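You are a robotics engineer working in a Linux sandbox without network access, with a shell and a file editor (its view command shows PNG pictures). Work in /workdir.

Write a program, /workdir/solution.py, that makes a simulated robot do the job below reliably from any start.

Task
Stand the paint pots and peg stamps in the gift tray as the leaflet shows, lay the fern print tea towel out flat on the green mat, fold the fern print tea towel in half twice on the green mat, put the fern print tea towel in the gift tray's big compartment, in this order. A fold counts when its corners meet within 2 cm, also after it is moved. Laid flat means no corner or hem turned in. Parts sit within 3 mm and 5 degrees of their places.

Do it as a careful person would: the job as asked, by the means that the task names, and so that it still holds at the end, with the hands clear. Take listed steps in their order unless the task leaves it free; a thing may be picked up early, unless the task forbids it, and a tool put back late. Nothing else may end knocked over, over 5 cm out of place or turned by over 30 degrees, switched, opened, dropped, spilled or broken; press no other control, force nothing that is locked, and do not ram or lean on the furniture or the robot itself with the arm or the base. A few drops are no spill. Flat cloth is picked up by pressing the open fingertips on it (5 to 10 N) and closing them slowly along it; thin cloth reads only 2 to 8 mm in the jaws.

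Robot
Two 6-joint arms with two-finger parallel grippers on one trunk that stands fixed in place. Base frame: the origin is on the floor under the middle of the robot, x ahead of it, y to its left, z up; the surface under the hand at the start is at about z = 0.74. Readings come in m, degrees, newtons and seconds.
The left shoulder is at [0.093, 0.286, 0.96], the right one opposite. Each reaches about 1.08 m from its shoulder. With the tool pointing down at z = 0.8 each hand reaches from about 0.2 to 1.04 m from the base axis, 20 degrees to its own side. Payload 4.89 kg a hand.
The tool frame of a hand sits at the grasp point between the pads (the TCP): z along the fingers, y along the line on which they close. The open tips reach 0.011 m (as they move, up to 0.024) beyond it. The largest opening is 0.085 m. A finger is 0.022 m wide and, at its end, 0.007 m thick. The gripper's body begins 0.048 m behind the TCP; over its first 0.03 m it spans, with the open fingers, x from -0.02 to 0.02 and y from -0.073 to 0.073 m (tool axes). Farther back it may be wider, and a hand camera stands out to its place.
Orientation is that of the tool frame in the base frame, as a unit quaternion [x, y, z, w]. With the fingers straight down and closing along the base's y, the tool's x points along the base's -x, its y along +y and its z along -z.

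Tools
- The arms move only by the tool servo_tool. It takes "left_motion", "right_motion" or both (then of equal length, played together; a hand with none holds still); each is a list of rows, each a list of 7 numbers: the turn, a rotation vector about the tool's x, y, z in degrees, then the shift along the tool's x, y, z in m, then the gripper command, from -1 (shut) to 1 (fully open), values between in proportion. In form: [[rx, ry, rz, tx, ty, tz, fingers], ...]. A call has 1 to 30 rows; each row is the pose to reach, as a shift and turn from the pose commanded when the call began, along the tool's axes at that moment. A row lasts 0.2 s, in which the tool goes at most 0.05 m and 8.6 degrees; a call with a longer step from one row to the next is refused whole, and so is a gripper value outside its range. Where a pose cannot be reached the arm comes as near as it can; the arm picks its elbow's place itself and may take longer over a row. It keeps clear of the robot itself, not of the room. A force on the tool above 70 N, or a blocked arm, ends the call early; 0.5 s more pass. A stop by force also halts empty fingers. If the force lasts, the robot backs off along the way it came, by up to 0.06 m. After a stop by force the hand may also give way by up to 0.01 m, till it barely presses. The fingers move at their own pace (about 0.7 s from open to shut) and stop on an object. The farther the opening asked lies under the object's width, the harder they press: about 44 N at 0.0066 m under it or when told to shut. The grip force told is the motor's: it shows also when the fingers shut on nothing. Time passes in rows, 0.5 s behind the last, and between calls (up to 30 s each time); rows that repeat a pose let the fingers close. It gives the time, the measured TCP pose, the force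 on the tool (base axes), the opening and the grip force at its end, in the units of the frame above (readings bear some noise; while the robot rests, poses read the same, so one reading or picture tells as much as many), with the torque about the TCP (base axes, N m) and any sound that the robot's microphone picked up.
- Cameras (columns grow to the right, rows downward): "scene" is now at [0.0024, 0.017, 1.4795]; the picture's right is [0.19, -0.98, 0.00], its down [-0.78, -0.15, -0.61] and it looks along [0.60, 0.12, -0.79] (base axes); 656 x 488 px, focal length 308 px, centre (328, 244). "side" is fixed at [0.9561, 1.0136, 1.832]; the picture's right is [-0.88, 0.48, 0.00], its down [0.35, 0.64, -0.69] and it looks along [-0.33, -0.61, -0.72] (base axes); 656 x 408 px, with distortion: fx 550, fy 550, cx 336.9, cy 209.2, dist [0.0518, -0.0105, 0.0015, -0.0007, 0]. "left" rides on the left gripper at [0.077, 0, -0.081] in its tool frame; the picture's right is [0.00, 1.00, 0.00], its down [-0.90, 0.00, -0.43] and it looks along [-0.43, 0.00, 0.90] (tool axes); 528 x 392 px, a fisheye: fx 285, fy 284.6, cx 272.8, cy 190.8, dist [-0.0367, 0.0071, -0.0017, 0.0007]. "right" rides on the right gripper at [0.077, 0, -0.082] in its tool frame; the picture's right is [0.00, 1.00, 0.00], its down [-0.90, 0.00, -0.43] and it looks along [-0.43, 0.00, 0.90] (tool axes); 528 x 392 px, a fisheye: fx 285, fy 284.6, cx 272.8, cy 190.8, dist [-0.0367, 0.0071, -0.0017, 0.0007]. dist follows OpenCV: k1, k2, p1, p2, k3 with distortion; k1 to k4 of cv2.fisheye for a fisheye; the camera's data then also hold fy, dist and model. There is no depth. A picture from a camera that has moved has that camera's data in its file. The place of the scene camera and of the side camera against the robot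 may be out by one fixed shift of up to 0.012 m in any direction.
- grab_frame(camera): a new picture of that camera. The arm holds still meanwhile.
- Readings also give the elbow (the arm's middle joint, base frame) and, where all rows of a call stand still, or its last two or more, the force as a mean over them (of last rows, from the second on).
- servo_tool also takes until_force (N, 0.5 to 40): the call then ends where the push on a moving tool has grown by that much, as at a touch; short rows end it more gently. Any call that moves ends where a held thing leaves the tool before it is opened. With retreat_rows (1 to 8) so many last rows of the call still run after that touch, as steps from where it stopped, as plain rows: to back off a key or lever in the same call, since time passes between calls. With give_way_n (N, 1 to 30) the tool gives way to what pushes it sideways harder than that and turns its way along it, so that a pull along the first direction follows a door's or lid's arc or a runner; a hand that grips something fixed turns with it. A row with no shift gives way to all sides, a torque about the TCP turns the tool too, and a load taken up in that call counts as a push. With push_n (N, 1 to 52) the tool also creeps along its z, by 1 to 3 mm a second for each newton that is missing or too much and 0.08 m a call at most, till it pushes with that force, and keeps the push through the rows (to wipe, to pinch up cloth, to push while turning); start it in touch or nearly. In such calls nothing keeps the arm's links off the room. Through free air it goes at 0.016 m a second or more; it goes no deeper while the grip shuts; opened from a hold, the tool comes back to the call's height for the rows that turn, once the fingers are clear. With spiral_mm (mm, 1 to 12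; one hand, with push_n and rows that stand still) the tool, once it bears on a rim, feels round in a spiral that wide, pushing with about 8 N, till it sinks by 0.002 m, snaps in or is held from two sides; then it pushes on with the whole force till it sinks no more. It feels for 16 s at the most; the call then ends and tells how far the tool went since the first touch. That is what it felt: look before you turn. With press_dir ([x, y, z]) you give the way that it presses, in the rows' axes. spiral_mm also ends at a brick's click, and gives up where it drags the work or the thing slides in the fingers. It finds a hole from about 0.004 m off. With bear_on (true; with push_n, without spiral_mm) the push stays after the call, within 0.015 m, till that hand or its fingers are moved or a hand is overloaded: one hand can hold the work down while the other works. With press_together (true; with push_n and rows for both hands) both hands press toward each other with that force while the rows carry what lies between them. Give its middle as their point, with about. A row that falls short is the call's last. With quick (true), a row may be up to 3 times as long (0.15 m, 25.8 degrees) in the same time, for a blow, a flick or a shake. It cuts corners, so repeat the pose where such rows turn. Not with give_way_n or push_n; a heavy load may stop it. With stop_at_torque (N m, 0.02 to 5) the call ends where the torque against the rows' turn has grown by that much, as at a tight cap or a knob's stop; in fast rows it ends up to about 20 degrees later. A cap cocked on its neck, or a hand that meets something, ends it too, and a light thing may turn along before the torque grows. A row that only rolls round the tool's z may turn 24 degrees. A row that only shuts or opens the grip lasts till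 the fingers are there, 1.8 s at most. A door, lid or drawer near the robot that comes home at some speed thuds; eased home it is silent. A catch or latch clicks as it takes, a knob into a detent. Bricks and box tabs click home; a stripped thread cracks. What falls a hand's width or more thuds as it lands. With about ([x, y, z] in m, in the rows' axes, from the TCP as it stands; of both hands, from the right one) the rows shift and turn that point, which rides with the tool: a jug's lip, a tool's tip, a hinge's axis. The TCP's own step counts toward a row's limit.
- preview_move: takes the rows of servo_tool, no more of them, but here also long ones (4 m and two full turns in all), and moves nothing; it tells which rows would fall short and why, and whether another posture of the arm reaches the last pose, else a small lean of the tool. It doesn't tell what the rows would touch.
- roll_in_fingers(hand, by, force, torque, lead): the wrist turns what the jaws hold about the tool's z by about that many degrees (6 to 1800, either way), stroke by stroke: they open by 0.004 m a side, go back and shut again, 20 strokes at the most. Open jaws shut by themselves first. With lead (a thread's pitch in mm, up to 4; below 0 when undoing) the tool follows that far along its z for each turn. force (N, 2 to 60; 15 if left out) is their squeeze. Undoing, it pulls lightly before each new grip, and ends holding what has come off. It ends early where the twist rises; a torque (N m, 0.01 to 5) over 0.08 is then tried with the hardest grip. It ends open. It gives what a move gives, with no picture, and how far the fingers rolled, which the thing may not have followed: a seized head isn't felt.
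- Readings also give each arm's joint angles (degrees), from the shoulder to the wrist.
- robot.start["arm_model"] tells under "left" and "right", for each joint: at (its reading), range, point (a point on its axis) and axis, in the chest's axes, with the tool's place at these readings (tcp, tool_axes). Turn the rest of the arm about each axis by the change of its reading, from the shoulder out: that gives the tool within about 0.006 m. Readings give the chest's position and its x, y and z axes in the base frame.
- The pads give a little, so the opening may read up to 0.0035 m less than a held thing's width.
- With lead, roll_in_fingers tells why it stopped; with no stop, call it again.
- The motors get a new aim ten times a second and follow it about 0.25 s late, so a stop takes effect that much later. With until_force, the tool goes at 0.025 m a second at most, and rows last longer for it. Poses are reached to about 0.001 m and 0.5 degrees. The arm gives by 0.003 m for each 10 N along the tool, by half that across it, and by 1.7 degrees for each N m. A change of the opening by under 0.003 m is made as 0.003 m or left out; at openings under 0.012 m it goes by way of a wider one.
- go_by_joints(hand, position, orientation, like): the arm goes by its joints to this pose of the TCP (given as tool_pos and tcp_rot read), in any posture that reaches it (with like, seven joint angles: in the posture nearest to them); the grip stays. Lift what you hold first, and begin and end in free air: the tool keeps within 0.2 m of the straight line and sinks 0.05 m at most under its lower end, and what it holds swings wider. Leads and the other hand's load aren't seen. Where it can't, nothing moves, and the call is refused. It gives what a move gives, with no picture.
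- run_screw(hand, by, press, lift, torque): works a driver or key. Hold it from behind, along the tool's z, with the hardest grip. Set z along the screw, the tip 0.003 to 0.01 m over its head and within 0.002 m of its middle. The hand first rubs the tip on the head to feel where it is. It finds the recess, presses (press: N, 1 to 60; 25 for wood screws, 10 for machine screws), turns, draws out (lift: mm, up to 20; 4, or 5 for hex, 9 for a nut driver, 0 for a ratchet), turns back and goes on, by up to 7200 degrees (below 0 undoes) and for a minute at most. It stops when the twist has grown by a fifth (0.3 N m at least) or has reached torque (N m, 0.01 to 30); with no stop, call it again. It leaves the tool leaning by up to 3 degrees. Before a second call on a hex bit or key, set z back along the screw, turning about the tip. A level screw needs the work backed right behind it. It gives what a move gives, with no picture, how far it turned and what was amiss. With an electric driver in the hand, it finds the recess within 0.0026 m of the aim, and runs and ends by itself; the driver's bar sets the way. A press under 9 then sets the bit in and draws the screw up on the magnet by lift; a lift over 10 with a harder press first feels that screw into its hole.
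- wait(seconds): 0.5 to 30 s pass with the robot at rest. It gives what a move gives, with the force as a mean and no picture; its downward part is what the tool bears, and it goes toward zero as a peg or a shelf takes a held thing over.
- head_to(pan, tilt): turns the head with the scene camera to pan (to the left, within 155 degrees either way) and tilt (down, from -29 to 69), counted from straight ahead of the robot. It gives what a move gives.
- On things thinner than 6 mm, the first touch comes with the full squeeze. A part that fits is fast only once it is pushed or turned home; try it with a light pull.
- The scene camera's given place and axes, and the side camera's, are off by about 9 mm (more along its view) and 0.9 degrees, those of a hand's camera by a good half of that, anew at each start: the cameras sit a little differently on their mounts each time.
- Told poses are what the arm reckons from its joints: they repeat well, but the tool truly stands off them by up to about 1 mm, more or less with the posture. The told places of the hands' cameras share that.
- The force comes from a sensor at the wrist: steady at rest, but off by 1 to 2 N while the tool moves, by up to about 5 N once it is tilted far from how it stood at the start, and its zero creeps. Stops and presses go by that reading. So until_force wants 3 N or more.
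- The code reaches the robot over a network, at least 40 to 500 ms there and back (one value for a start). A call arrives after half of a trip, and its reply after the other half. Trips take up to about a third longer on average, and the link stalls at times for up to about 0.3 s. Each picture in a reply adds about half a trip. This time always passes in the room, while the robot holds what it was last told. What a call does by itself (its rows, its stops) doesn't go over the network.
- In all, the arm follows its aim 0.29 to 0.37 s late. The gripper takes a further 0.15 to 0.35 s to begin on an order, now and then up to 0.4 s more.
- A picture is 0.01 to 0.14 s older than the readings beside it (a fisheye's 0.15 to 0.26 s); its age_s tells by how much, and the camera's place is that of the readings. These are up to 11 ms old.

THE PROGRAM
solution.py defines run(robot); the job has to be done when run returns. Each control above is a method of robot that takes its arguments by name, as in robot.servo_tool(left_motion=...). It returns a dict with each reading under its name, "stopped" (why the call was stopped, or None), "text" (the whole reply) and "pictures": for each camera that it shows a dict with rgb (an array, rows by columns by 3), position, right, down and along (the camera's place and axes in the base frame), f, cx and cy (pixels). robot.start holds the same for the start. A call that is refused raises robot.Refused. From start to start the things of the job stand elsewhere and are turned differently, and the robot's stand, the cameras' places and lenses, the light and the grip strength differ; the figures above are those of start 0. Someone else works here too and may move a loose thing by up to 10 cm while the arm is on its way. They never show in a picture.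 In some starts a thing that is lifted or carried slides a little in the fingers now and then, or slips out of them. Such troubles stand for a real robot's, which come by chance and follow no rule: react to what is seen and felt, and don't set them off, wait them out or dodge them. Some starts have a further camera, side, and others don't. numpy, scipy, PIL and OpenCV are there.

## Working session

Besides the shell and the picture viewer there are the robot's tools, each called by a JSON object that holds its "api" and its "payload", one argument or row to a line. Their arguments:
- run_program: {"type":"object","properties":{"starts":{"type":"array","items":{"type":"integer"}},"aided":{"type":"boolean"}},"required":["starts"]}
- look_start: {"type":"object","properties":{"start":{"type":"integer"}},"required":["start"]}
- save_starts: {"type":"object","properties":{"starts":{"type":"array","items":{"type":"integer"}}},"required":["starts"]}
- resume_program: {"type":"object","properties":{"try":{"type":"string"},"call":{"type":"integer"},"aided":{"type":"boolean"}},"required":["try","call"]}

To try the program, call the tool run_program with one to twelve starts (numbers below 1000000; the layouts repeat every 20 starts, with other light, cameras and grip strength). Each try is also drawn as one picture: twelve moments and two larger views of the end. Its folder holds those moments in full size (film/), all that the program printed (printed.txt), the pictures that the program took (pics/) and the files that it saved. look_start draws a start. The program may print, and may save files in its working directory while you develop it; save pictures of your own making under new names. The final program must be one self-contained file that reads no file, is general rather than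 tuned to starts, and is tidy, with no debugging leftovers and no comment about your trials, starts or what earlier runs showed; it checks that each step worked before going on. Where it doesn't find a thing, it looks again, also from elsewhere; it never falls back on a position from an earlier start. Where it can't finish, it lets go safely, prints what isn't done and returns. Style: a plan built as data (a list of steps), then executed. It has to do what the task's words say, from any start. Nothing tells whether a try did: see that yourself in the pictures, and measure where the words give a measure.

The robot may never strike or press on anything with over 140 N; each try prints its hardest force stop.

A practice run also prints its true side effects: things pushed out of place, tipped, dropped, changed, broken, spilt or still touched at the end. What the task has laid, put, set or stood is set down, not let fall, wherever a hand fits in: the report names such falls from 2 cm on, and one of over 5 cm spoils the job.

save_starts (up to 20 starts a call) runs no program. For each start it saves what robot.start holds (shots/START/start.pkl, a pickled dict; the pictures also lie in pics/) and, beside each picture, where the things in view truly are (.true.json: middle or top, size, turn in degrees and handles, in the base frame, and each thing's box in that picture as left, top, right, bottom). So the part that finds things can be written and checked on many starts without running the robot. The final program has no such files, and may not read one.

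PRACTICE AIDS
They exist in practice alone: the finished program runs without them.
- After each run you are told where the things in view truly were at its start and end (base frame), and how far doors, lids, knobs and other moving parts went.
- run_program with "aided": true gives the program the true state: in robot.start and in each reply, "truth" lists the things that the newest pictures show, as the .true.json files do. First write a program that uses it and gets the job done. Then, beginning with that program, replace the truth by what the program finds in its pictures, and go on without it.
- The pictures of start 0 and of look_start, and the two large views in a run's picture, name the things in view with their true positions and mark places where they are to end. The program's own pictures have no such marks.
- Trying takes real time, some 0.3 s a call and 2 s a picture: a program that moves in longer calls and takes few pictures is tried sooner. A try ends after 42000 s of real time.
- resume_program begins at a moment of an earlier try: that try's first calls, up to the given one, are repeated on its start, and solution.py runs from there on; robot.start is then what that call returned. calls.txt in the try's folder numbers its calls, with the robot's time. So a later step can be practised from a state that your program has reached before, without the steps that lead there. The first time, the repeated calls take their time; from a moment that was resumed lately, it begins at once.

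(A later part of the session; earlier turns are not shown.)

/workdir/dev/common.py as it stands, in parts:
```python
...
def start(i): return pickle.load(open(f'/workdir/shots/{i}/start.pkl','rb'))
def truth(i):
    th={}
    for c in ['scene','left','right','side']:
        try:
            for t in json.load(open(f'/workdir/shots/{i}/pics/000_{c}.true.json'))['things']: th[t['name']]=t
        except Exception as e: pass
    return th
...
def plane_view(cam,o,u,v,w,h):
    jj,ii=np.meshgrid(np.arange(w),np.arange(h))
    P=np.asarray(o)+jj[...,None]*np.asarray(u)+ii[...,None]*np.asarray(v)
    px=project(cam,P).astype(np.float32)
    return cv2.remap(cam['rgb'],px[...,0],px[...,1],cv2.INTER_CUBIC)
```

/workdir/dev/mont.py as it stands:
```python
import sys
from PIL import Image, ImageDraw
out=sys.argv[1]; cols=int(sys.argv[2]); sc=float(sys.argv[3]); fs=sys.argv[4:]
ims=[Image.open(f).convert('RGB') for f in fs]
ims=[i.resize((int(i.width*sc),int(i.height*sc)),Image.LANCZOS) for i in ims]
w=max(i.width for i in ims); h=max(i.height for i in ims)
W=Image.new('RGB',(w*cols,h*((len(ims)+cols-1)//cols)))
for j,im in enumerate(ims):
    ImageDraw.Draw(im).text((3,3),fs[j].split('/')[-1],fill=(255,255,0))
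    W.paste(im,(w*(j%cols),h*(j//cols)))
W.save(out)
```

View /workdir/dev/m.png

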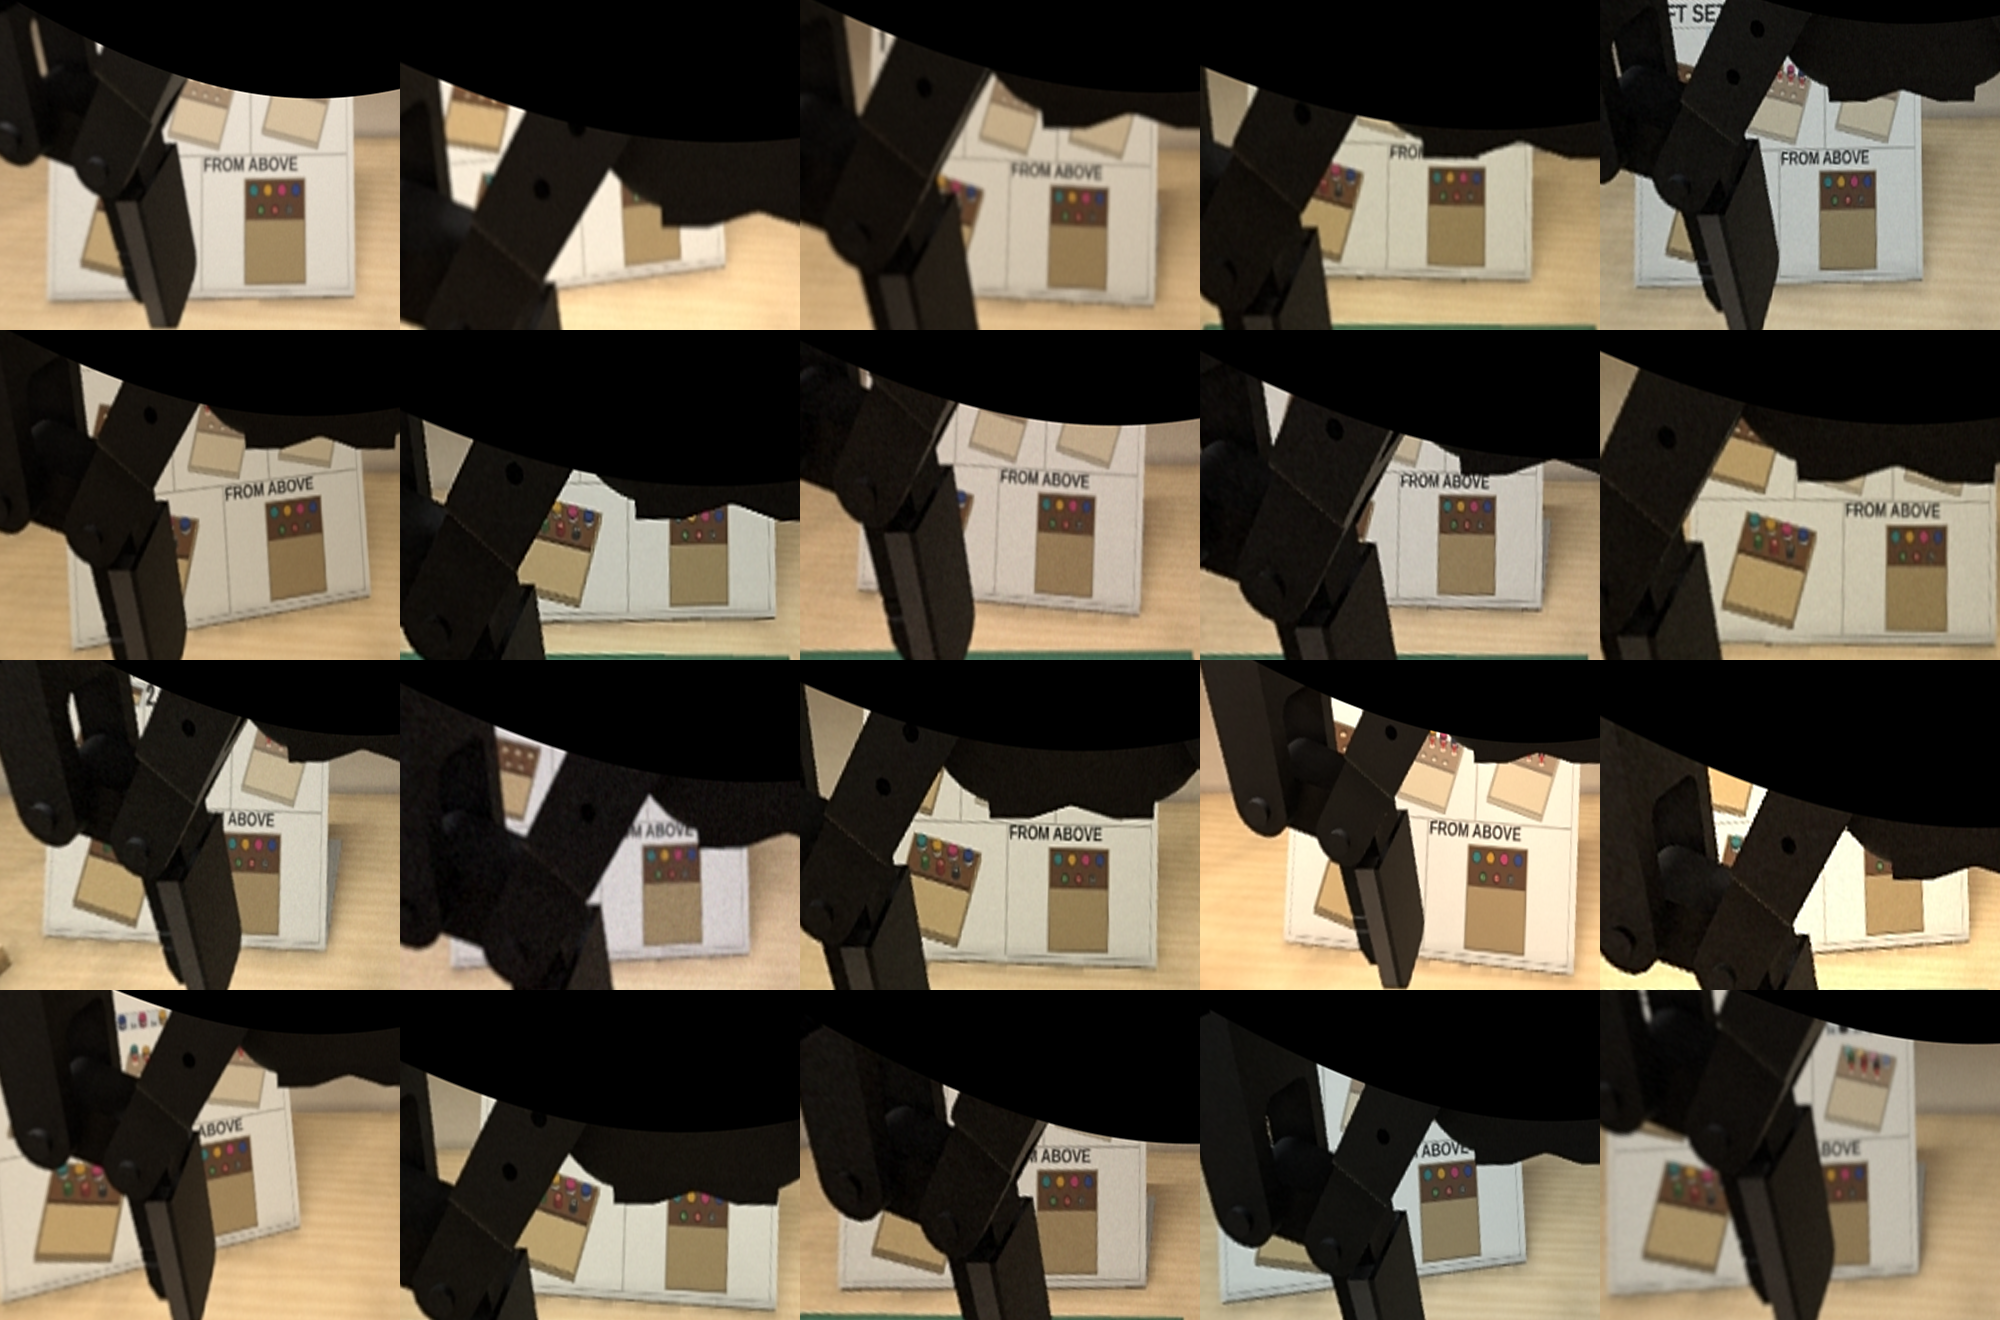

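```bash
cd /workdir; python3 -c "
import sys; sys.path.insert(0,'dev')
from common import *
from PIL import Image, ImageDraw
seen={}
for i in range(20):
    t=truth(i)['fern print tea towel']; m=np.array(truth(i)['green mat']['top'])
    k=tuple(np.round(np.array(t['own_corners'])-m,3).ravel())
    seen.setdefault(k,[]).append(i)
for k,v in seen.items(): print(v,np.array(k).reshape(4,3).tolist())
W=Image.new('RGB',(600*3,600*2))
for j,i in enumerate([0,4,7,8,17,18]):
    s=start(i); t=truth(i)['fern print tea towel']; m=t['centre']
    c=s['pictures']['right']
    o=np.array([m[0]+0.15,m[1]+0.15,0.75])
    im=Image.fromarray(plane_view(c,o,[0,-0.0005,0],[-0.0005,0,0],600,600))
    d=ImageDraw.Draw(im)
    for n,p in enumerate(t['own_corners']):
        p=np.array(p); q=c['position']+(p-c['position'])*(0.75-c['position'][2])/(p[2]-c['position'][2])
        u,v=(o[1]-q[1])/0.0005,(o[0]-q[0])/0.0005
        d.ellipse([u-5,v-5,u+5,v+5],outline=(255,0,0)); d.text((u+6,v),str(n),fill=(255,0,0))
    W.paste(im,(600*(j%3),600*(j//3)))
W.save('dev/m.png')
"
```

```text
[0] [[0.11, -0.011, 0.01], [0.037, -0.103, 0.001], [-0.096, -0.118, 0.001], [-0.095, 0.046, 0.004]]
[1, 2, 3, 4, 5, 6, 9, 10, 11, 12, 13, 14, 15, 16, 19] [[0.148, 0.0, 0.008], [0.083, -0.089, 0.001], [-0.029, -0.132, 0.001], [-0.022, 0.089, 0.001]]
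[7] [[0.096, 0.0, 0.013], [0.032, -0.098, 0.001], [-0.04, -0.169, 0.001], [-0.015, 0.048, 0.025]]
[8] [[0.086, 0.008, 0.018], [0.039, -0.104, 0.001], [-0.069, -0.158, 0.001], [-0.107, 0.056, 0.001]]
[17] [[0.079, 0.022, 0.001], [0.035, -0.092, 0.001], [-0.109, -0.15, 0.001], [-0.08, 0.024, 0.013]]
[18] [[0.108, 0.011, 0.015], [0.046, -0.089, 0.001], [-0.044, -0.149, 0.001], [-0.061, 0.077, 0.001]]
```

View /workdir/dev/m.png

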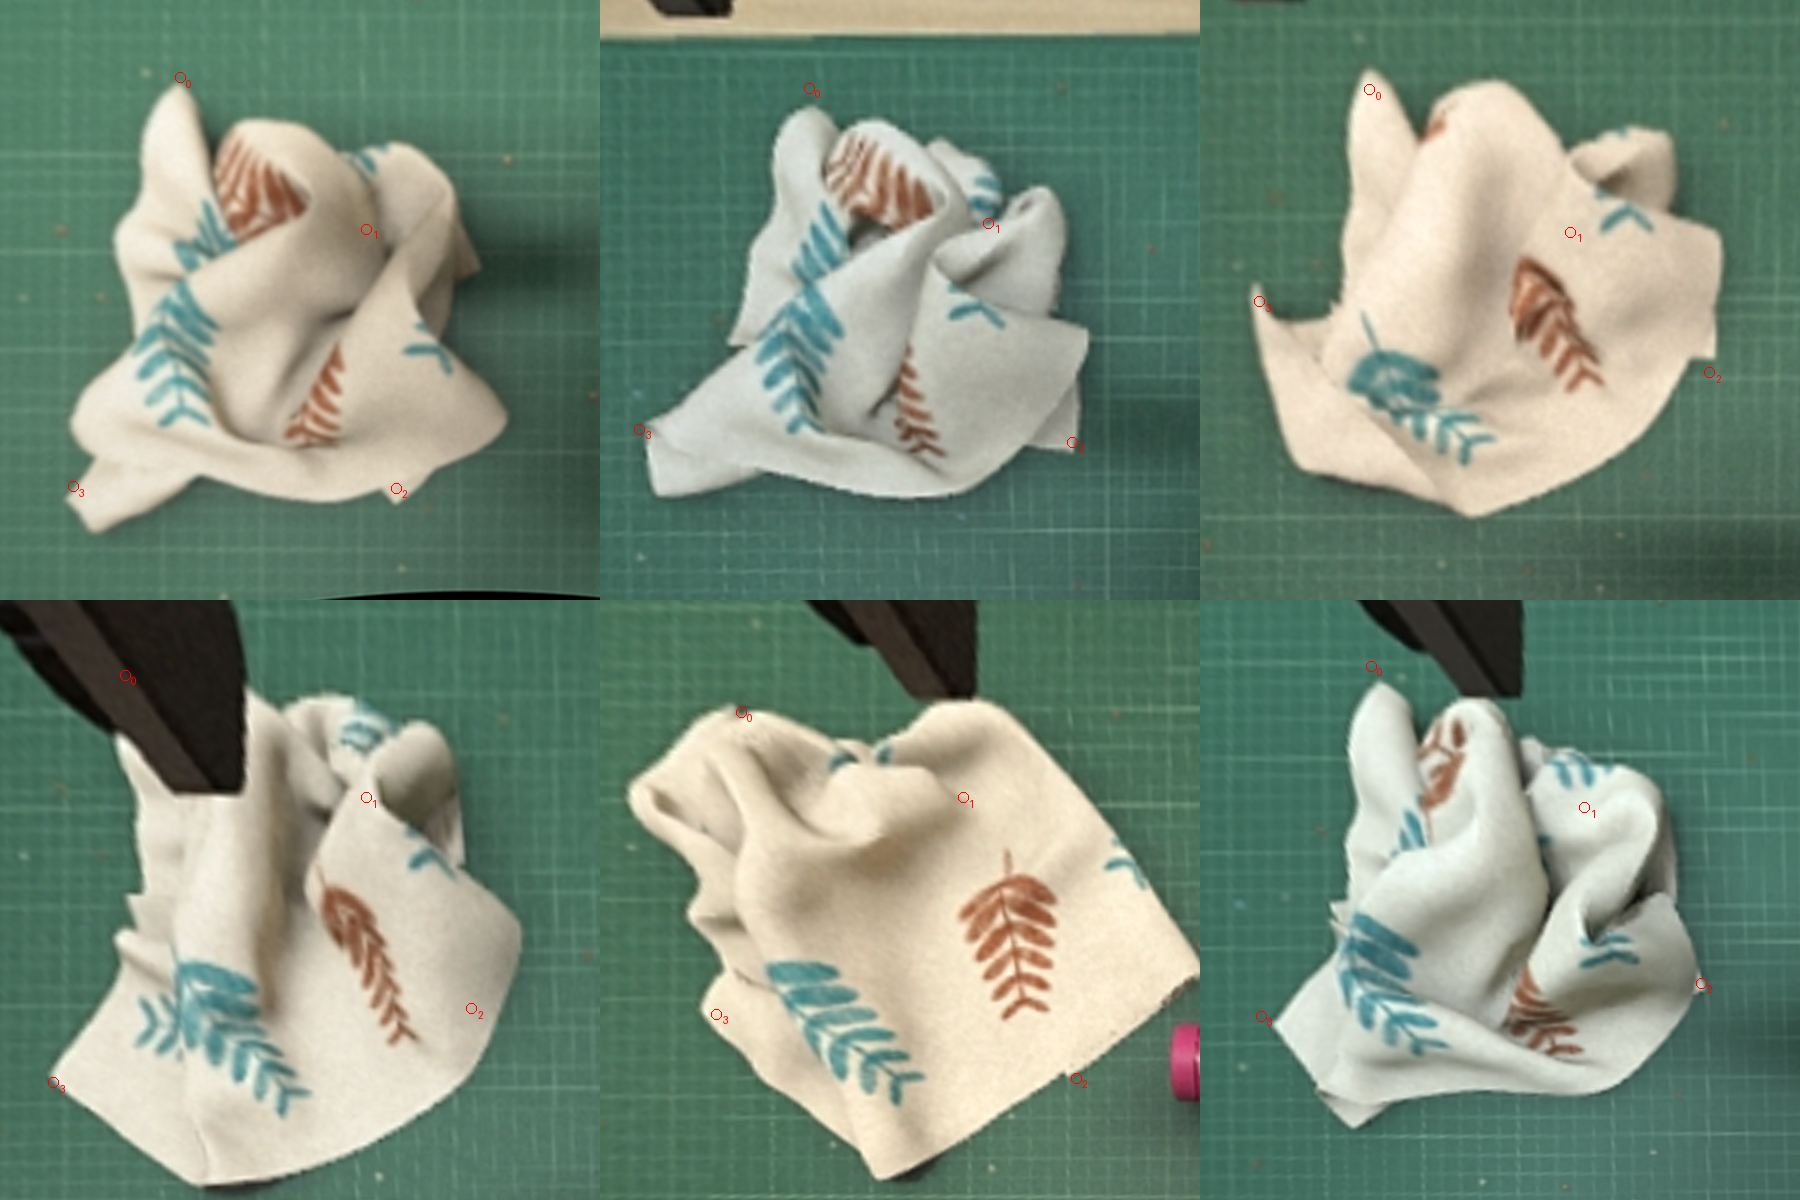

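```bash
cd /workdir; mkdir -p src exp; cat > src/base0.py <<'E'
import numpy as np, time, json
import cv2
from scipy.spatial.transform import Rotation as Rot

HANDS = ('left', 'right')
DOWN = np.diag([-1.0, 1.0, -1.0])
def rz(d): return Rot.from_euler('z', d, degrees=True).as_matrix()
def ry(d): return Rot.from_euler('y', d, degrees=True).as_matrix()
def rx(d): return Rot.from_euler('x', d, degrees=True).as_matrix()
def tool(yaw=0.0, pitch=0.0, roll=0.0):
    return rz(yaw) @ ry(-pitch) @ rx(roll) @ DOWN
def gcmd(w): return float(np.clip(w / 0.085 * 2 - 1, -1, 1))

class Rig:
    def __init__(s, robot):
        s.r = robot; s.last = robot.start
        if 'left_tool_pos' not in s.last: s.last = robot.wait(seconds=0.5)
        s.cmd = {h: s.pose(h) for h in HANDS}
        s.w = {h: (s.last[h + '_grip_width'] if s.last[h + '_finger_force'] < 5 else 0.0) for h in HANDS}
        s.truth = {}
    def pose(s, h):
        return np.array(s.last[h + '_tool_pos']), Rot.from_quat(s.last[h + '_tcp_rot']).as_matrix()
    def play(s, tracks, **kw):
        n = max(len(t) for t in tracks.values())
        tracks = {h: t + [t[-1]] * (n - len(t)) for h, t in tracks.items()}
        for i in range(0, n, 30):
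            args = {}
            for h, t in tracks.items():
                p0, M0 = s.cmd[h]
                args[h + '_motion'] = [[*map(float, Rot.from_matrix(M0.T @ M).as_rotvec(degrees=True)), *map(float, M0.T @ (p - p0)), gcmd(w)] for p, M, w in t[i:i + 30]]
            t0 = time.time()
            s.last = s.r.servo_tool(**args, **kw)
            for h, t in tracks.items():
                p, M, w = t[i:i + 30][-1]; s.w[h] = w
                pm, Mm = s.pose(h)
                off = np.linalg.norm(pm - p)
                s.cmd[h] = (pm, Mm) if (s.last['stopped'] or kw.get('push_n') or off > 0.006) else (p, M)
                print(f"  {h} t={s.last['t']} real={time.time()-t0:.1f} pos={np.round(pm,4).tolist()} off={off*1000:.1f} w={s.last[h+'_grip_width']} ff={s.last[h+'_finger_force']} F={s.last[h+'_wrist_force']} {s.last['stopped'] or ''}")
            if s.last['stopped']: break
        return s.last
    def move(s, step=0.04, turn=8.0, rows=1, opts={}, **goal):
        n = rows; D = {}
        for h, g in goal.items():
            p0, M0 = s.cmd[h]
            p = p0 if g[0] is None else np.array(g[0], float); M = M0 if len(g) < 2 or g[1] is None else g[1]
            w = s.w[h] if len(g) < 3 else g[2]
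            rv = Rot.from_matrix(M0.T @ M).as_rotvec()
            n = int(max(n, np.ceil(np.linalg.norm(p - p0) / step), np.ceil(np.degrees(np.linalg.norm(rv)) / turn)))
            D[h] = (p0, M0, p, rv, s.w[h], w)
        return s.play({h: [(p0 + (p - p0) * k / n, M0 @ Rot.from_rotvec(rv * k / n).as_matrix(), w0 + (w - w0) * k / n) for k in range(1, n + 1)] for h, (p0, M0, p, rv, w0, w) in D.items()}, **opts)
    def pic(s, c):
        r = s.r.grab_frame(camera=c)
        tr = r.get('truth')
        if tr:
            for t in (tr['things'] if isinstance(tr, dict) else tr): s.truth[t['name']] = t
        return r['pictures'][c]
    def towel(s, *cams):
        for c in cams or ['scene']: s.pic(c)
        t = s.truth['fern print tea towel']
        C = np.array(t['own_corners'])
        print('TOWEL', t['own_corners'], 'open', t['lies_open'], 'top', t['top_z'], 'sides', np.round(np.linalg.norm(C - np.roll(C, -1, 0), axis=1), 3).tolist(), {k: v for k, v in t.items() if k not in ('own_corners', 'lies_open', 'top_z', 'corners', 'name', 'box', 'centre')})
        return C
    def pinch(s, h, xy, yaw, w=0.04, z=0.74, push=7, rows=8):
        M = tool(yaw)
        s.move(**{h: ([xy[0], xy[1], z + 0.10], M, w)})
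        s.move(**{h: ([xy[0], xy[1], z + 0.035], M, w)}, step=0.02)
        s.move(**{h: ([xy[0], xy[1], z + 0.005], M, w)}, step=0.004, opts=dict(until_force=4))
        s.move(**{h: (None, None, w)}, rows=3, opts=dict(push_n=push))
        s.move(**{h: (None, None, 0.0)}, rows=rows, opts=dict(push_n=push))
        s.move(**{h: (None, None, 0.0)}, rows=3)
E
cat > exp/e1.py <<'E'
def run(robot):
    r = Rig(robot)
    r.move(right=([0.55, -0.35, 1.05], tool(0)))
    C = r.towel()
    c = C[3][:2]
    r.pinch('left', c + [0.012, -0.012], 45)
    r.towel('left', 'scene')
    r.move(left=([c[0], c[1], 0.85],), step=0.02)
    r.towel('left', 'scene')
    r.move(left=([0.56, 0.07, 1.05],), step=0.03)
    r.towel('side', 'scene')
    r.move(left=([0.56, 0.07, 1.35],), step=0.03)
    r.towel('side', 'scene')
    robot.wait(seconds=2)
    r.towel('side', 'scene')
E
cat src/base0.py exp/e1.py > solution.py
```

```text
(no output)
```

{"api": "run_program", "payload": {
  "starts": [4],
  "aided": true
}}

```text
start 4: the program ran to its end; ended at 27 s after 22 calls; force stops 0; side effects: gift towel is still touched; picture: runs/003_start4/film.png
truly, at the start (base frame, m): gift tray middle [0.587, 0.496, 0.754], turned -75.0 degrees; teal fabric paint pot middle [0.572, -0.236, 0.771], turned -7.0 degrees; yellow fabric paint pot middle [0.462, -0.217, 0.771], turned -4.0 degrees; pink fabric paint pot middle [0.615, -0.414, 0.758], turned -3.0 degrees; blue fabric paint pot middle [0.68, -0.33, 0.771], turned -90.0 degrees; green peg stamp middle [0.564, -0.349, 0.771], turned -86.0 degrees; red peg stamp middle [0.68, -0.25, 0.771], turned 130.0 degrees; black peg stamp middle [0.611, -0.308, 0.771], turned -166.0 degrees; fern print tea towel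 middle [0.616, 0.024, 0.76], its own corners [[0.723, 0.07, 0.748], [0.658, -0.019, 0.741], [0.546, -0.062, 0.741], [0.553, 0.159, 0.741]], 24% lying open; green mat top [0.575, 0.07, 0.74], turned -90.0 degrees; gift tray's big compartment top [0.529, 0.48, 0.745], turned -75.0 degrees; small parts board middle [0.585, -0.29, 0.744], turned -90.0 degrees
truly, at the end (base frame, m): gift tray middle [0.587, 0.496, 0.754], turned -75.0 degrees; teal fabric paint pot middle [0.572, -0.236, 0.771], turned -7.0 degrees; yellow fabric paint pot middle [0.462, -0.217, 0.771], turned -4.0 degrees; pink fabric paint pot middle [0.615, -0.414, 0.758], turned -3.0 degrees; blue fabric paint pot middle [0.68, -0.33, 0.771], turned -90.0 degrees; green peg stamp middle [0.564, -0.349, 0.771], turned -86.0 degrees; red peg stamp middle [0.68, -0.25, 0.771], turned 130.0 degrees; black peg stamp middle [0.611, -0.308, 0.771], turned -166.0 degrees; fern print tea towel middle [0.555, 0.045, 1.13], its own corners [[0.527, 0.086, 1.056], [0.574, 0.001, 0.908], [0.547, 0.116, 1.024], [0.55, 0.07, 1.319]], 12% lying open; green mat top [0.575, 0.07, 0.74], turned -90.0 degrees; gift tray's big compartment top [0.529, 0.48, 0.745], turned -75.0 degrees; small parts board middle [0.585, -0.29, 0.744], turned -90.0 degrees
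  right t=2.1 real=1.4 pos=[0.5501, -0.3505, 1.0499] off=0.5 w=0.0853 ff=0.1 F=[-0.7, 0.6, 0.0] 
TOWEL [[0.723, 0.07, 0.748], [0.658, -0.019, 0.741], [0.546, -0.062, 0.741], [0.553, 0.159, 0.741]] open 0.24 top 0.808 sides [0.11, 0.12, 0.221, 0.192] {}
  left t=5.5 real=2.2 pos=[0.5641, 0.1471, 0.8404] off=1.0 w=0.0405 ff=0.0 F=[-0.2, -0.3, -0.5] 
  left t=6.9 real=2.0 pos=[0.5642, 0.1467, 0.7752] off=0.9 w=0.0405 ff=0.1 F=[-0.1, 0.0, 0.1] 
  left t=8.6 real=3.9 pos=[0.5651, 0.1465, 0.7631] off=18.1 w=0.0405 ff=0.4 F=[0.0, -0.2, 1.1] stopped in row 6 (left hand): the force on the tool changed by as much as was asked; the commanded pose now lies on the row's line, as far along as the tool got
  left t=9.9 real=3.5 pos=[0.5651, 0.1468, 0.7628] off=0.4 w=0.0408 ff=0.5 F=[-1.0, -0.2, 7.1] 
  left t=14.1 real=11.8 pos=[0.565, 0.1469, 0.7646] off=1.8 w=0.0015 ff=32.1 F=[0.9, -1.2, 6.3] 
  left t=15.4 real=3.4 pos=[0.565, 0.1469, 0.7646] off=0.0 w=0.0015 ff=31.5 F=[1.2, -1.3, 6.3] 
TOWEL [[0.723, 0.07, 0.748], [0.658, -0.019, 0.741], [0.546, -0.062, 0.741], [0.564, 0.148, 0.74]] open 0.24 top 0.808 sides [0.11, 0.12, 0.211, 0.177] {}
  left t=18.1 real=7.5 pos=[0.5536, 0.1576, 0.8456] off=4.7 w=0.0015 ff=32.1 F=[0.2, 0.2, -0.6] 
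TOWEL [[0.724, 0.069, 0.745], [0.658, -0.019, 0.741], [0.542, -0.058, 0.741], [0.539, 0.161, 0.819]] open 0.26 top 0.854 sides [0.11, 0.122, 0.232, 0.219] {}
  left t=20.5 real=7.6 pos=[0.5617, 0.0679, 1.0456] off=5.2 w=0.0015 ff=31.4 F=[0.3, 0.2, -0.8] 
TOWEL [[0.528, 0.101, 0.757], [0.658, -0.019, 0.741], [0.477, 0.033, 0.741], [0.548, 0.071, 1.019]] open 0.19 top 1.05 sides [0.178, 0.188, 0.289, 0.264] {}
  left t=23.6 real=9.4 pos=[0.5639, 0.0667, 1.346] off=6.5 w=0.0015 ff=31.8 F=[0.2, 0.0, -0.9] 
TOWEL [[0.532, 0.091, 1.057], [0.571, -0.002, 0.907], [0.55, 0.121, 1.025], [0.55, 0.07, 1.319]] open 0.12 top 1.348 sides [0.181, 0.172, 0.298, 0.263] {}
TOWEL [[0.527, 0.086, 1.056], [0.573, 0.0, 0.908], [0.548, 0.117, 1.024], [0.55, 0.07, 1.319]] open 0.12 top 1.349 sides [0.177, 0.167, 0.299, 0.264] {}
```

```bash
cd /workdir; python3 dev/mont.py dev/m.png 3 1 $(ls runs/003_start4/pics/*.png | grep -v 000_ | head -9)
```

```text
(no output)
```

View /workdir/dev/m.png

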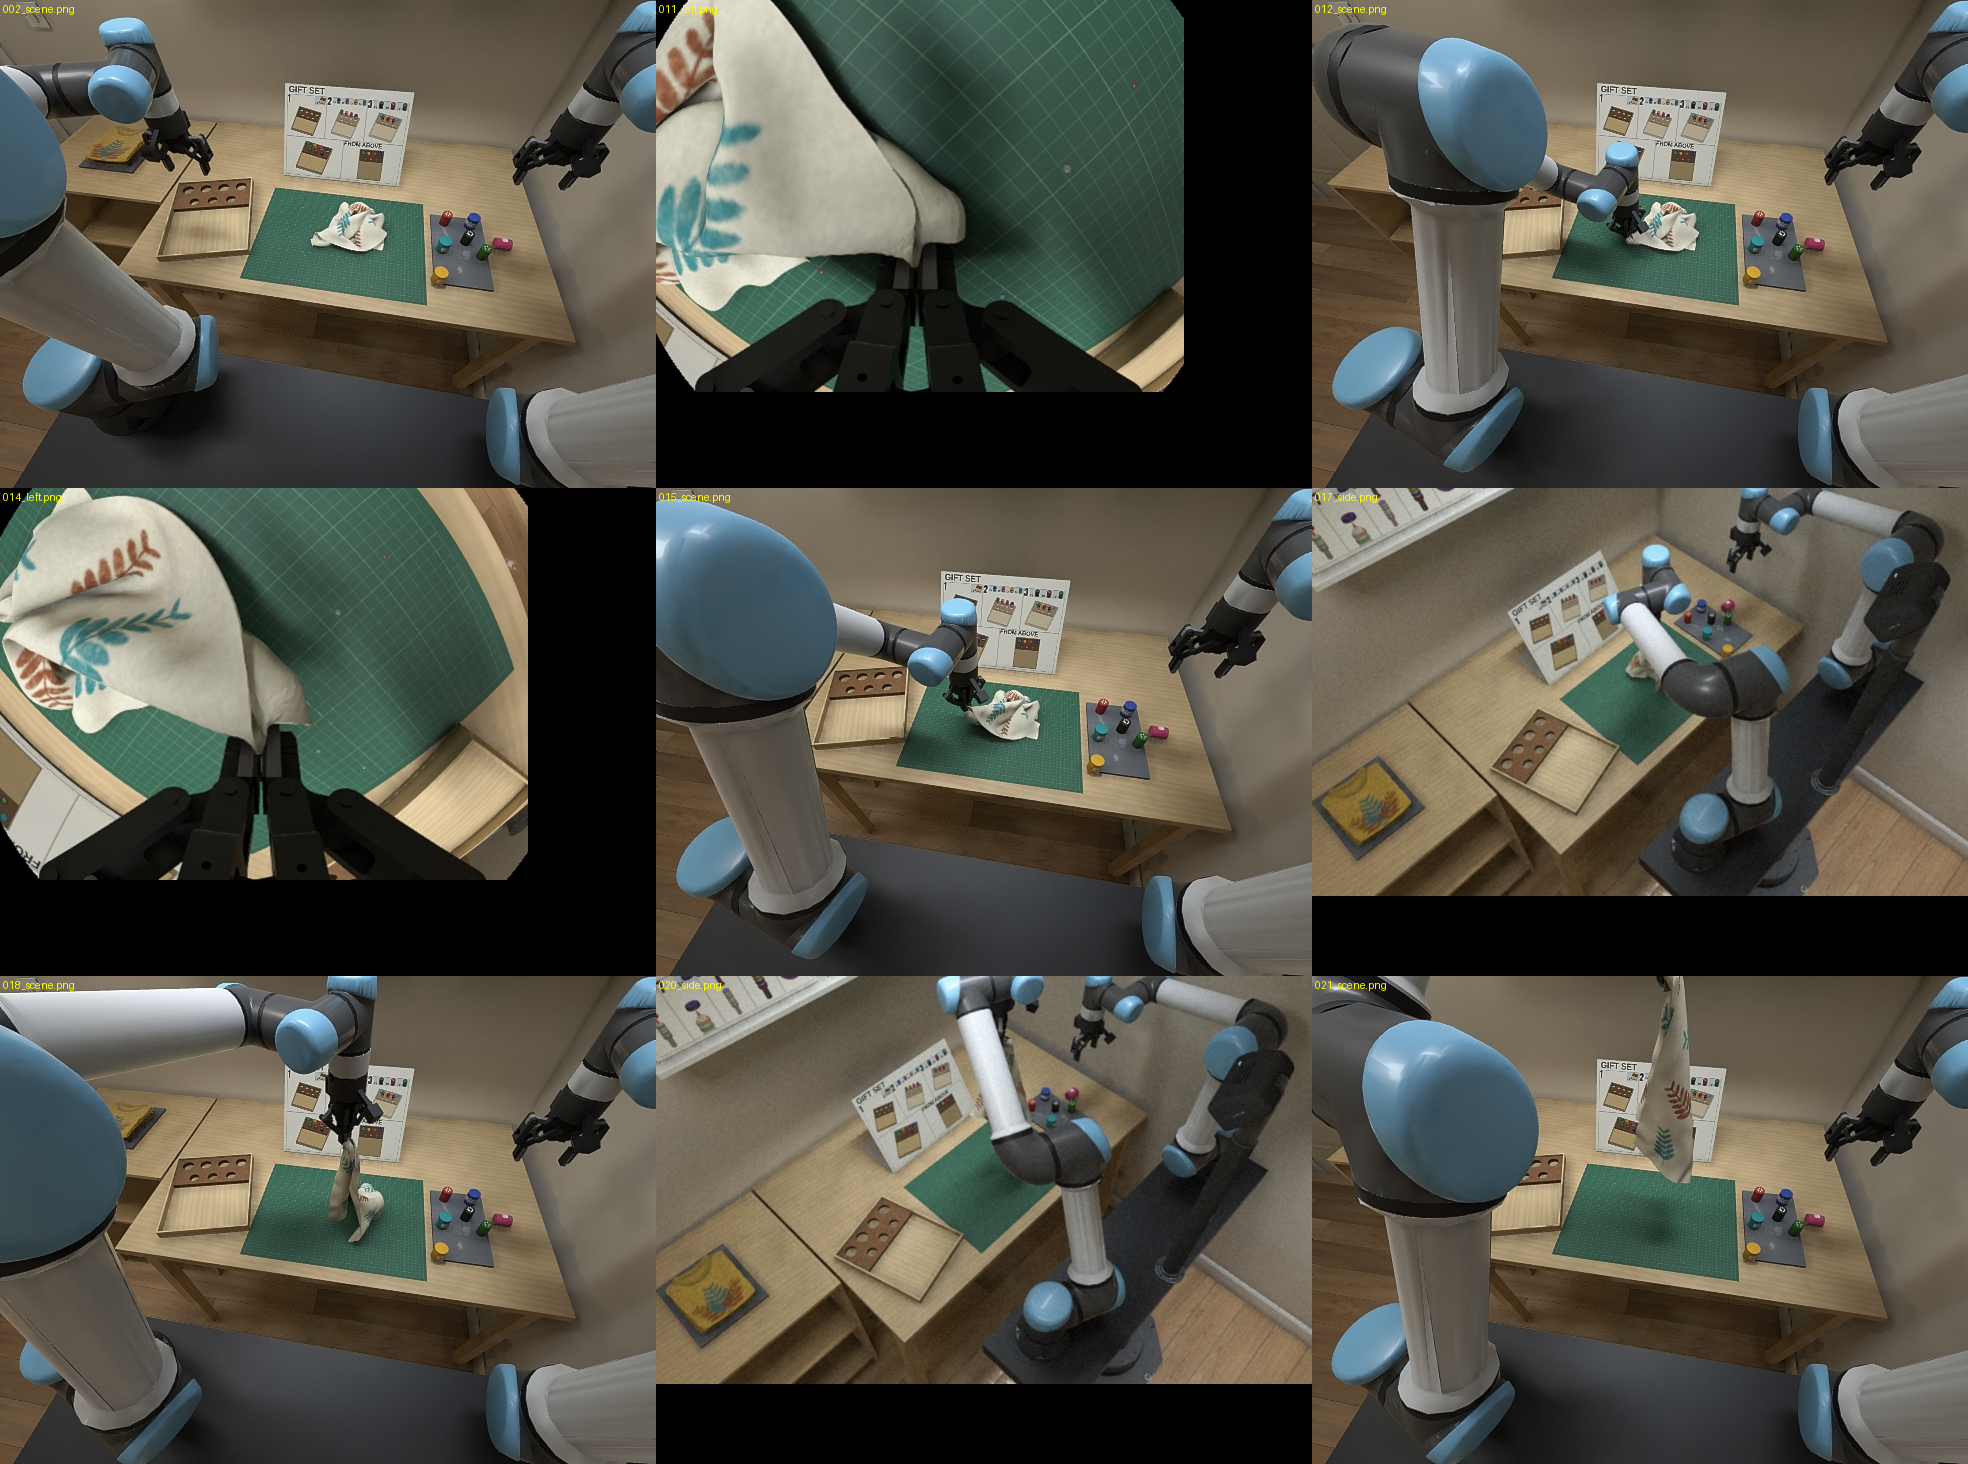

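```bash
cd /workdir; python3 - <<'E'
s=open('src/base0.py').read()
s=s.replace("off > 0.006","off > 0.002")
s+='''
    def pinch2(s, push=7, rows=6, z=0.74, **g):
        s.move(**{h: ([a[0][0], a[0][1], z + 0.09], a[1], a[2]) for h, a in g.items()})
        s.move(**{h: ([a[0][0], a[0][1], z + 0.029], a[1], a[2]) for h, a in g.items()}, step=0.02)
        s.move(**{h: (None,) for h in g}, rows=4, opts=dict(push_n=push))
        s.move(**{h: (None, None, 0.0) for h in g}, rows=rows, opts=dict(push_n=push))
    def path(s, opts={}, **g):
        s.play({h: [(np.array(p, float), M, w) for p, M, w in t] for h, t in g.items()}, **opts)
'''
open('src/base0.py','w').write(s)
E
cat > exp/e2.py <<'E'
def run(robot):
    r = Rig(robot)
    C = r.towel()
    r.pinch2(left=(C[3][:2] + [0.004, -0.008], tool(30), 0.04), right=(C[2][:2] + [0.008, 0.008], tool(-30), 0.04))
    r.towel('left', 'right')
    r.move(left=([0.55, 0.17, 0.90],), right=([0.55, -0.03, 0.90],), step=0.03)
    r.towel('scene')
    r.move(left=([0.66, 0.205, 1.12],), right=([0.66, -0.065, 1.12],), step=0.03)
    r.towel('scene')
    r.move(left=([0.76, 0.21, 1.08],), right=([0.76, -0.07, 1.08],), step=0.03)
    r.towel('scene')
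    r.move(left=([0.47, 0.21, 0.80],), right=([0.47, -0.07, 0.80],), step=0.03)
    r.towel('scene')
    r.move(left=([0.43, 0.21, 0.77],), right=([0.43, -0.07, 0.77],), step=0.02)
    r.towel('left', 'right')
    r.move(left=(None, None, 0.04), right=(None, None, 0.04), rows=3)
    r.move(left=([0.40, 0.24, 0.85],), right=([0.40, -0.10, 0.85],), step=0.02)
    r.towel('left', 'right')
    r.move(left=([0.45, 0.40, 1.0], tool(0), 0.085), right=([0.62, 0.07, 1.0], tool(0, -20), 0.085))
    r.towel('right', 'scene')
E
cat src/base0.py exp/e2.py > solution.py
```

```text
(no output)
```

{"api": "run_program", "payload": {
  "starts": [4],
  "aided": true
}}

```text
start 4: the program ran to its end; ended at 31 s after 25 calls; force stops 0; side effects: none; picture: runs/004_start4/film.png
truly, at the start (base frame, m): gift tray middle [0.587, 0.496, 0.754], turned -75.0 degrees; teal fabric paint pot middle [0.572, -0.236, 0.771], turned -7.0 degrees; yellow fabric paint pot middle [0.462, -0.217, 0.771], turned -4.0 degrees; pink fabric paint pot middle [0.615, -0.414, 0.758], turned -3.0 degrees; blue fabric paint pot middle [0.68, -0.33, 0.771], turned -90.0 degrees; green peg stamp middle [0.564, -0.349, 0.771], turned -86.0 degrees; red peg stamp middle [0.68, -0.25, 0.771], turned 130.0 degrees; black peg stamp middle [0.611, -0.308, 0.771], turned -166.0 degrees; fern print tea towel middle [0.616, 0.024, 0.76], its own corners [[0.723, 0.07, 0.748], [0.658, -0.019, 0.741], [0.546, -0.062, 0.741], [0.553, 0.159, 0.741]], 24% lying open; green mat top [0.575, 0.07, 0.74], turned -90.0 degrees; gift tray's big compartment top [0.529, 0.48, 0.745], turned -75.0 degrees; small parts board middle [0.585, -0.29, 0.744], turned -90.0 degrees
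truly, at the end (base frame, m): gift tray middle [0.587, 0.496, 0.754], turned -75.0 degrees; teal fabric paint pot middle [0.572, -0.236, 0.771], turned -7.0 degrees; yellow fabric paint pot middle [0.462, -0.217, 0.771], turned -4.0 degrees; pink fabric paint pot middle [0.615, -0.414, 0.758], turned -3.0 degrees; blue fabric paint pot middle [0.68, -0.33, 0.771], turned -90.0 degrees; green peg stamp middle [0.564, -0.349, 0.771], turned -86.0 degrees; red peg stamp middle [0.68, -0.25, 0.771], turned 130.0 degrees; black peg stamp middle [0.611, -0.308, 0.771], turned -166.0 degrees; fern print tea towel middle [0.615, 0.025, 0.758], its own corners [[0.723, 0.071, 0.745], [0.659, -0.019, 0.741], [0.532, -0.068, 0.741], [0.541, 0.166, 0.742]], 25% lying open; green mat top [0.575, 0.07, 0.74], turned -90.0 degrees; gift tray's big compartment top [0.529, 0.48, 0.745], turned -75.0 degrees; gift set leaflet middle [0.93, 0.107, 0.873], turned -89.0 degrees; small parts board middle [0.585, -0.29, 0.744], turned -90.0 degrees
9, 0.8969] off=3.1 w=0.0 ff=13.9 F=[-1.2, 0.0, -0.1] 
TOWEL [[0.723, 0.071, 0.745], [0.659, -0.019, 0.741], [0.532, -0.068, 0.741], [0.541, 0.166, 0.742]] open 0.25 top 0.807 sides [0.111, 0.136, 0.234, 0.205] {}
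  left t=17.9 real=2.1 pos=[0.6601, 0.2039, 1.1205] off=1.2 w=0.0 ff=18.8 F=[0.0, -0.1, -0.4] 
  right t=17.9 real=2.1 pos=[0.6604, -0.0657, 1.119] off=1.3 w=0.0 ff=13.6 F=[-1.2, -0.3, -0.8] 
TOWEL [[0.723, 0.071, 0.745], [0.659, -0.019, 0.741], [0.532, -0.068, 0.741], [0.541, 0.166, 0.742]] open 0.25 top 0.807 sides [0.111, 0.136, 0.234, 0.205] {}
  left t=19.5 real=1.2 pos=[0.7599, 0.2097, 1.0815] off=1.5 w=0.0 ff=18.7 F=[-0.4, -0.1, 0.1] 
  right t=19.5 real=1.2 pos=[0.7601, -0.0708, 1.08] off=0.8 w=0.0 ff=14.6 F=[-0.7, 0.1, 0.6] 
TOWEL [[0.723, 0.071, 0.745], [0.659, -0.019, 0.741], [0.532, -0.068, 0.741], [0.541, 0.166, 0.742]] open 0.25 top 0.807 sides [0.111, 0.136, 0.234, 0.205] {}
  left t=23.1 real=3.0 pos=[0.4701, 0.2101, 0.8003] off=0.3 w=0.0 ff=18.9 F=[0.4, -0.3, 0.3] 
  right t=23.1 real=3.0 pos=[0.4697, -0.0704, 0.7998] off=0.5 w=0.0 ff=14.2 F=[-0.7, 0.5, 0.1] 
TOWEL [[0.723, 0.071, 0.745], [0.659, -0.019, 0.741], [0.532, -0.068, 0.741], [0.541, 0.166, 0.742]] open 0.25 top 0.807 sides [0.111, 0.136, 0.234, 0.205] {}
  left t=24.4 real=1.1 pos=[0.4302, 0.2099, 0.7699] off=0.2 w=0.0 ff=18.7 F=[0.2, -0.3, 0.2] 
  right t=24.4 real=1.1 pos=[0.4297, -0.0697, 0.7701] off=0.4 w=0.0 ff=13.4 F=[0.0, -0.5, 0.4] 
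TOWEL [[0.723, 0.071, 0.745], [0.659, -0.019, 0.741], [0.532, -0.068, 0.741], [0.541, 0.166, 0.742]] open 0.25 top 0.807 sides [0.111, 0.136, 0.234, 0.205] {}
  left t=26.7 real=1.4 pos=[0.4303, 0.2099, 0.7701] off=0.3 w=0.04 ff=0.1 F=[0.3, -0.5, 0.2] 
  right t=26.7 real=1.4 pos=[0.4298, -0.0697, 0.7702] off=0.4 w=0.04 ff=0.0 F=[0.0, -0.4, 0.4] 
  left t=28.3 real=1.1 pos=[0.4003, 0.24, 0.8495] off=0.6 w=0.04 ff=0.0 F=[0.6, -0.5, -0.7] 
  right t=28.3 real=1.1 pos=[0.3998, -0.0997, 0.8496] off=0.5 w=0.04 ff=0.2 F=[-0.4, 0.4, 0.0] 
TOWEL [[0.723, 0.071, 0.745], [0.659, -0.019, 0.741], [0.532, -0.068, 0.741], [0.541, 0.166, 0.742]] open 0.25 top 0.807 sides [0.111, 0.136, 0.234, 0.205] {}
  left t=30.9 real=1.6 pos=[0.4507, 0.3996, 1.0006] off=1.0 w=0.0848 ff=0.0 F=[0.3, 0.1, -0.5] 
  right t=30.9 real=1.6 pos=[0.6204, 0.0701, 0.9987] off=1.4 w=0.0853 ff=0.0 F=[-1.0, 1.1, 0.7] 
TOWEL [[0.723, 0.071, 0.745], [0.659, -0.019, 0.741], [0.532, -0.068, 0.741], [0.541, 0.166, 0.742]] open 0.25 top 0.807 sides [0.111, 0.136, 0.234, 0.205] {}
```

```bash
cd /workdir; head -20 runs/004_start4/printed.txt; python3 dev/mont.py dev/m.png 3 1 $(ls runs/004_start4/pics/*.png | grep -v 000_ | head -4| tail -3)
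```

```text
TOWEL [[0.723, 0.07, 0.748], [0.658, -0.019, 0.741], [0.546, -0.062, 0.741], [0.553, 0.159, 0.741]] open 0.24 top 0.808 sides [0.11, 0.12, 0.221, 0.192] {}
  left t=2.8 real=1.7 pos=[0.5558, 0.15, 0.8297] off=1.6 w=0.0405 ff=0.0 F=[0.0, -0.1, -0.2] 
  right t=2.8 real=1.7 pos=[0.5541, -0.0541, 0.8294] off=0.6 w=0.0405 ff=0.1 F=[0.1, -0.6, 0.8] 
  left t=4.2 real=2.2 pos=[0.5565, 0.1503, 0.7692] off=0.9 w=0.0405 ff=0.3 F=[-0.1, -0.2, 1.0] 
  right t=4.2 real=2.2 pos=[0.5537, -0.0541, 0.7685] off=0.6 w=0.0405 ff=0.1 F=[-0.4, 0.5, 0.6] 
  left t=5.7 real=4.2 pos=[0.5572, 0.1504, 0.7674] off=1.7 w=0.0408 ff=0.1 F=[0.1, 0.4, 5.3] 
  right t=5.7 real=4.2 pos=[0.5541, -0.0541, 0.7647] off=4.3 w=0.0405 ff=0.1 F=[-1.4, 0.5, 5.6] 
  left t=13.5 real=32.4 pos=[0.5571, 0.1499, 0.7661] off=1.4 w=0.0 ff=19.1 F=[-0.3, -2.2, 7.1] 
  right t=13.5 real=32.4 pos=[0.5545, -0.0535, 0.766] off=1.5 w=0.0 ff=13.3 F=[0.2, 2.0, 8.4] 
TOWEL [[0.723, 0.071, 0.744], [0.658, -0.019, 0.741], [0.533, -0.068, 0.741], [0.543, 0.166, 0.742]] open 0.25 top 0.808 sides [0.111, 0.134, 0.234, 0.204] {}
  left t=15.4 real=3.7 pos=[0.5483, 0.1707, 0.8971] off=3.4 w=0.0 ff=18.8 F=[0.1, -0.1, 0.0] 
  right t=15.4 real=3.7 pos=[0.5503, -0.0299, 0.8969] off=3.1 w=0.0 ff=13.9 F=[-1.2, 0.0, -0.1] 
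TOWEL [[0.723, 0.071, 0.745], [0.659, -0.019, 0.741], [0.532, -0.068, 0.741], [0.541, 0.166, 0.742]] open 0.25 top 0.807 sides [0.111, 0.136, 0.234, 0.205] {}
  left t=17.9 real=2.1 pos=[0.6601, 0.2039, 1.1205] off=1.2 w=0.0 ff=18.8 F=[0.0, -0.1, -0.4] 
  right t=17.9 real=2.1 pos=[0.6604, -0.0657, 1.119] off=1.3 w=0.0 ff=13.6 F=[-1.2, -0.3, -0.8] 
TOWEL [[0.723, 0.071, 0.745], [0.659, -0.019, 0.741], [0.532, -0.068, 0.741], [0.541, 0.166, 0.742]] open 0.25 top 0.807 sides [0.111, 0.136, 0.234, 0.205] {}
  left t=19.5 real=1.2 pos=[0.7599, 0.2097, 1.0815] off=1.5 w=0.0 ff=18.7 F=[-0.4, -0.1, 0.1] 
  right t=19.5 real=1.2 pos=[0.7601, -0.0708, 1.08] off=0.8 w=0.0 ff=14.6 F=[-0.7, 0.1, 0.6] 
TOWEL [[0.723, 0.071, 0.745], [0.659, -0.019, 0.741], [0.532, -0.068, 0.741], [0.541, 0.166, 0.742]] open 0.25 top 0.807 sides [0.111, 0.136, 0.234, 0.205] {}
  left t=23.1 real=3.0 pos=[0.4701, 0.2101, 0.8003] off=0.3 w=0.0 ff=18.9 F=[0.4, -0.3, 0.3] 
```

View /workdir/dev/m.png

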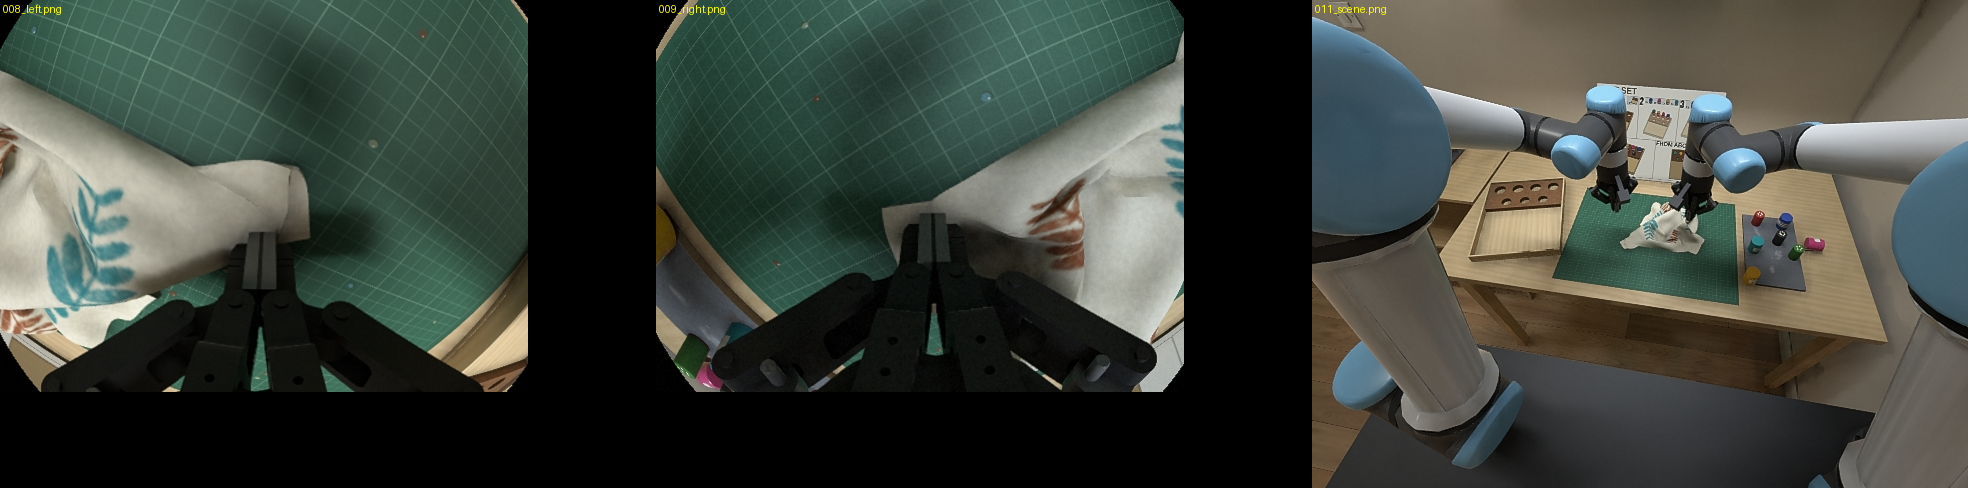

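```bash
cd /workdir; sed -i 's/r.pinch2(left=.*/r.pinch2(left=(C[3][:2] + [-0.006, -0.025], tool(90), 0.03), right=(C[2][:2] + [0.028, 0.010], tool(20), 0.03), rows=3)/' exp/e2.py; cat src/base0.py exp/e2.py > solution.py
```

```text
(no output)
```

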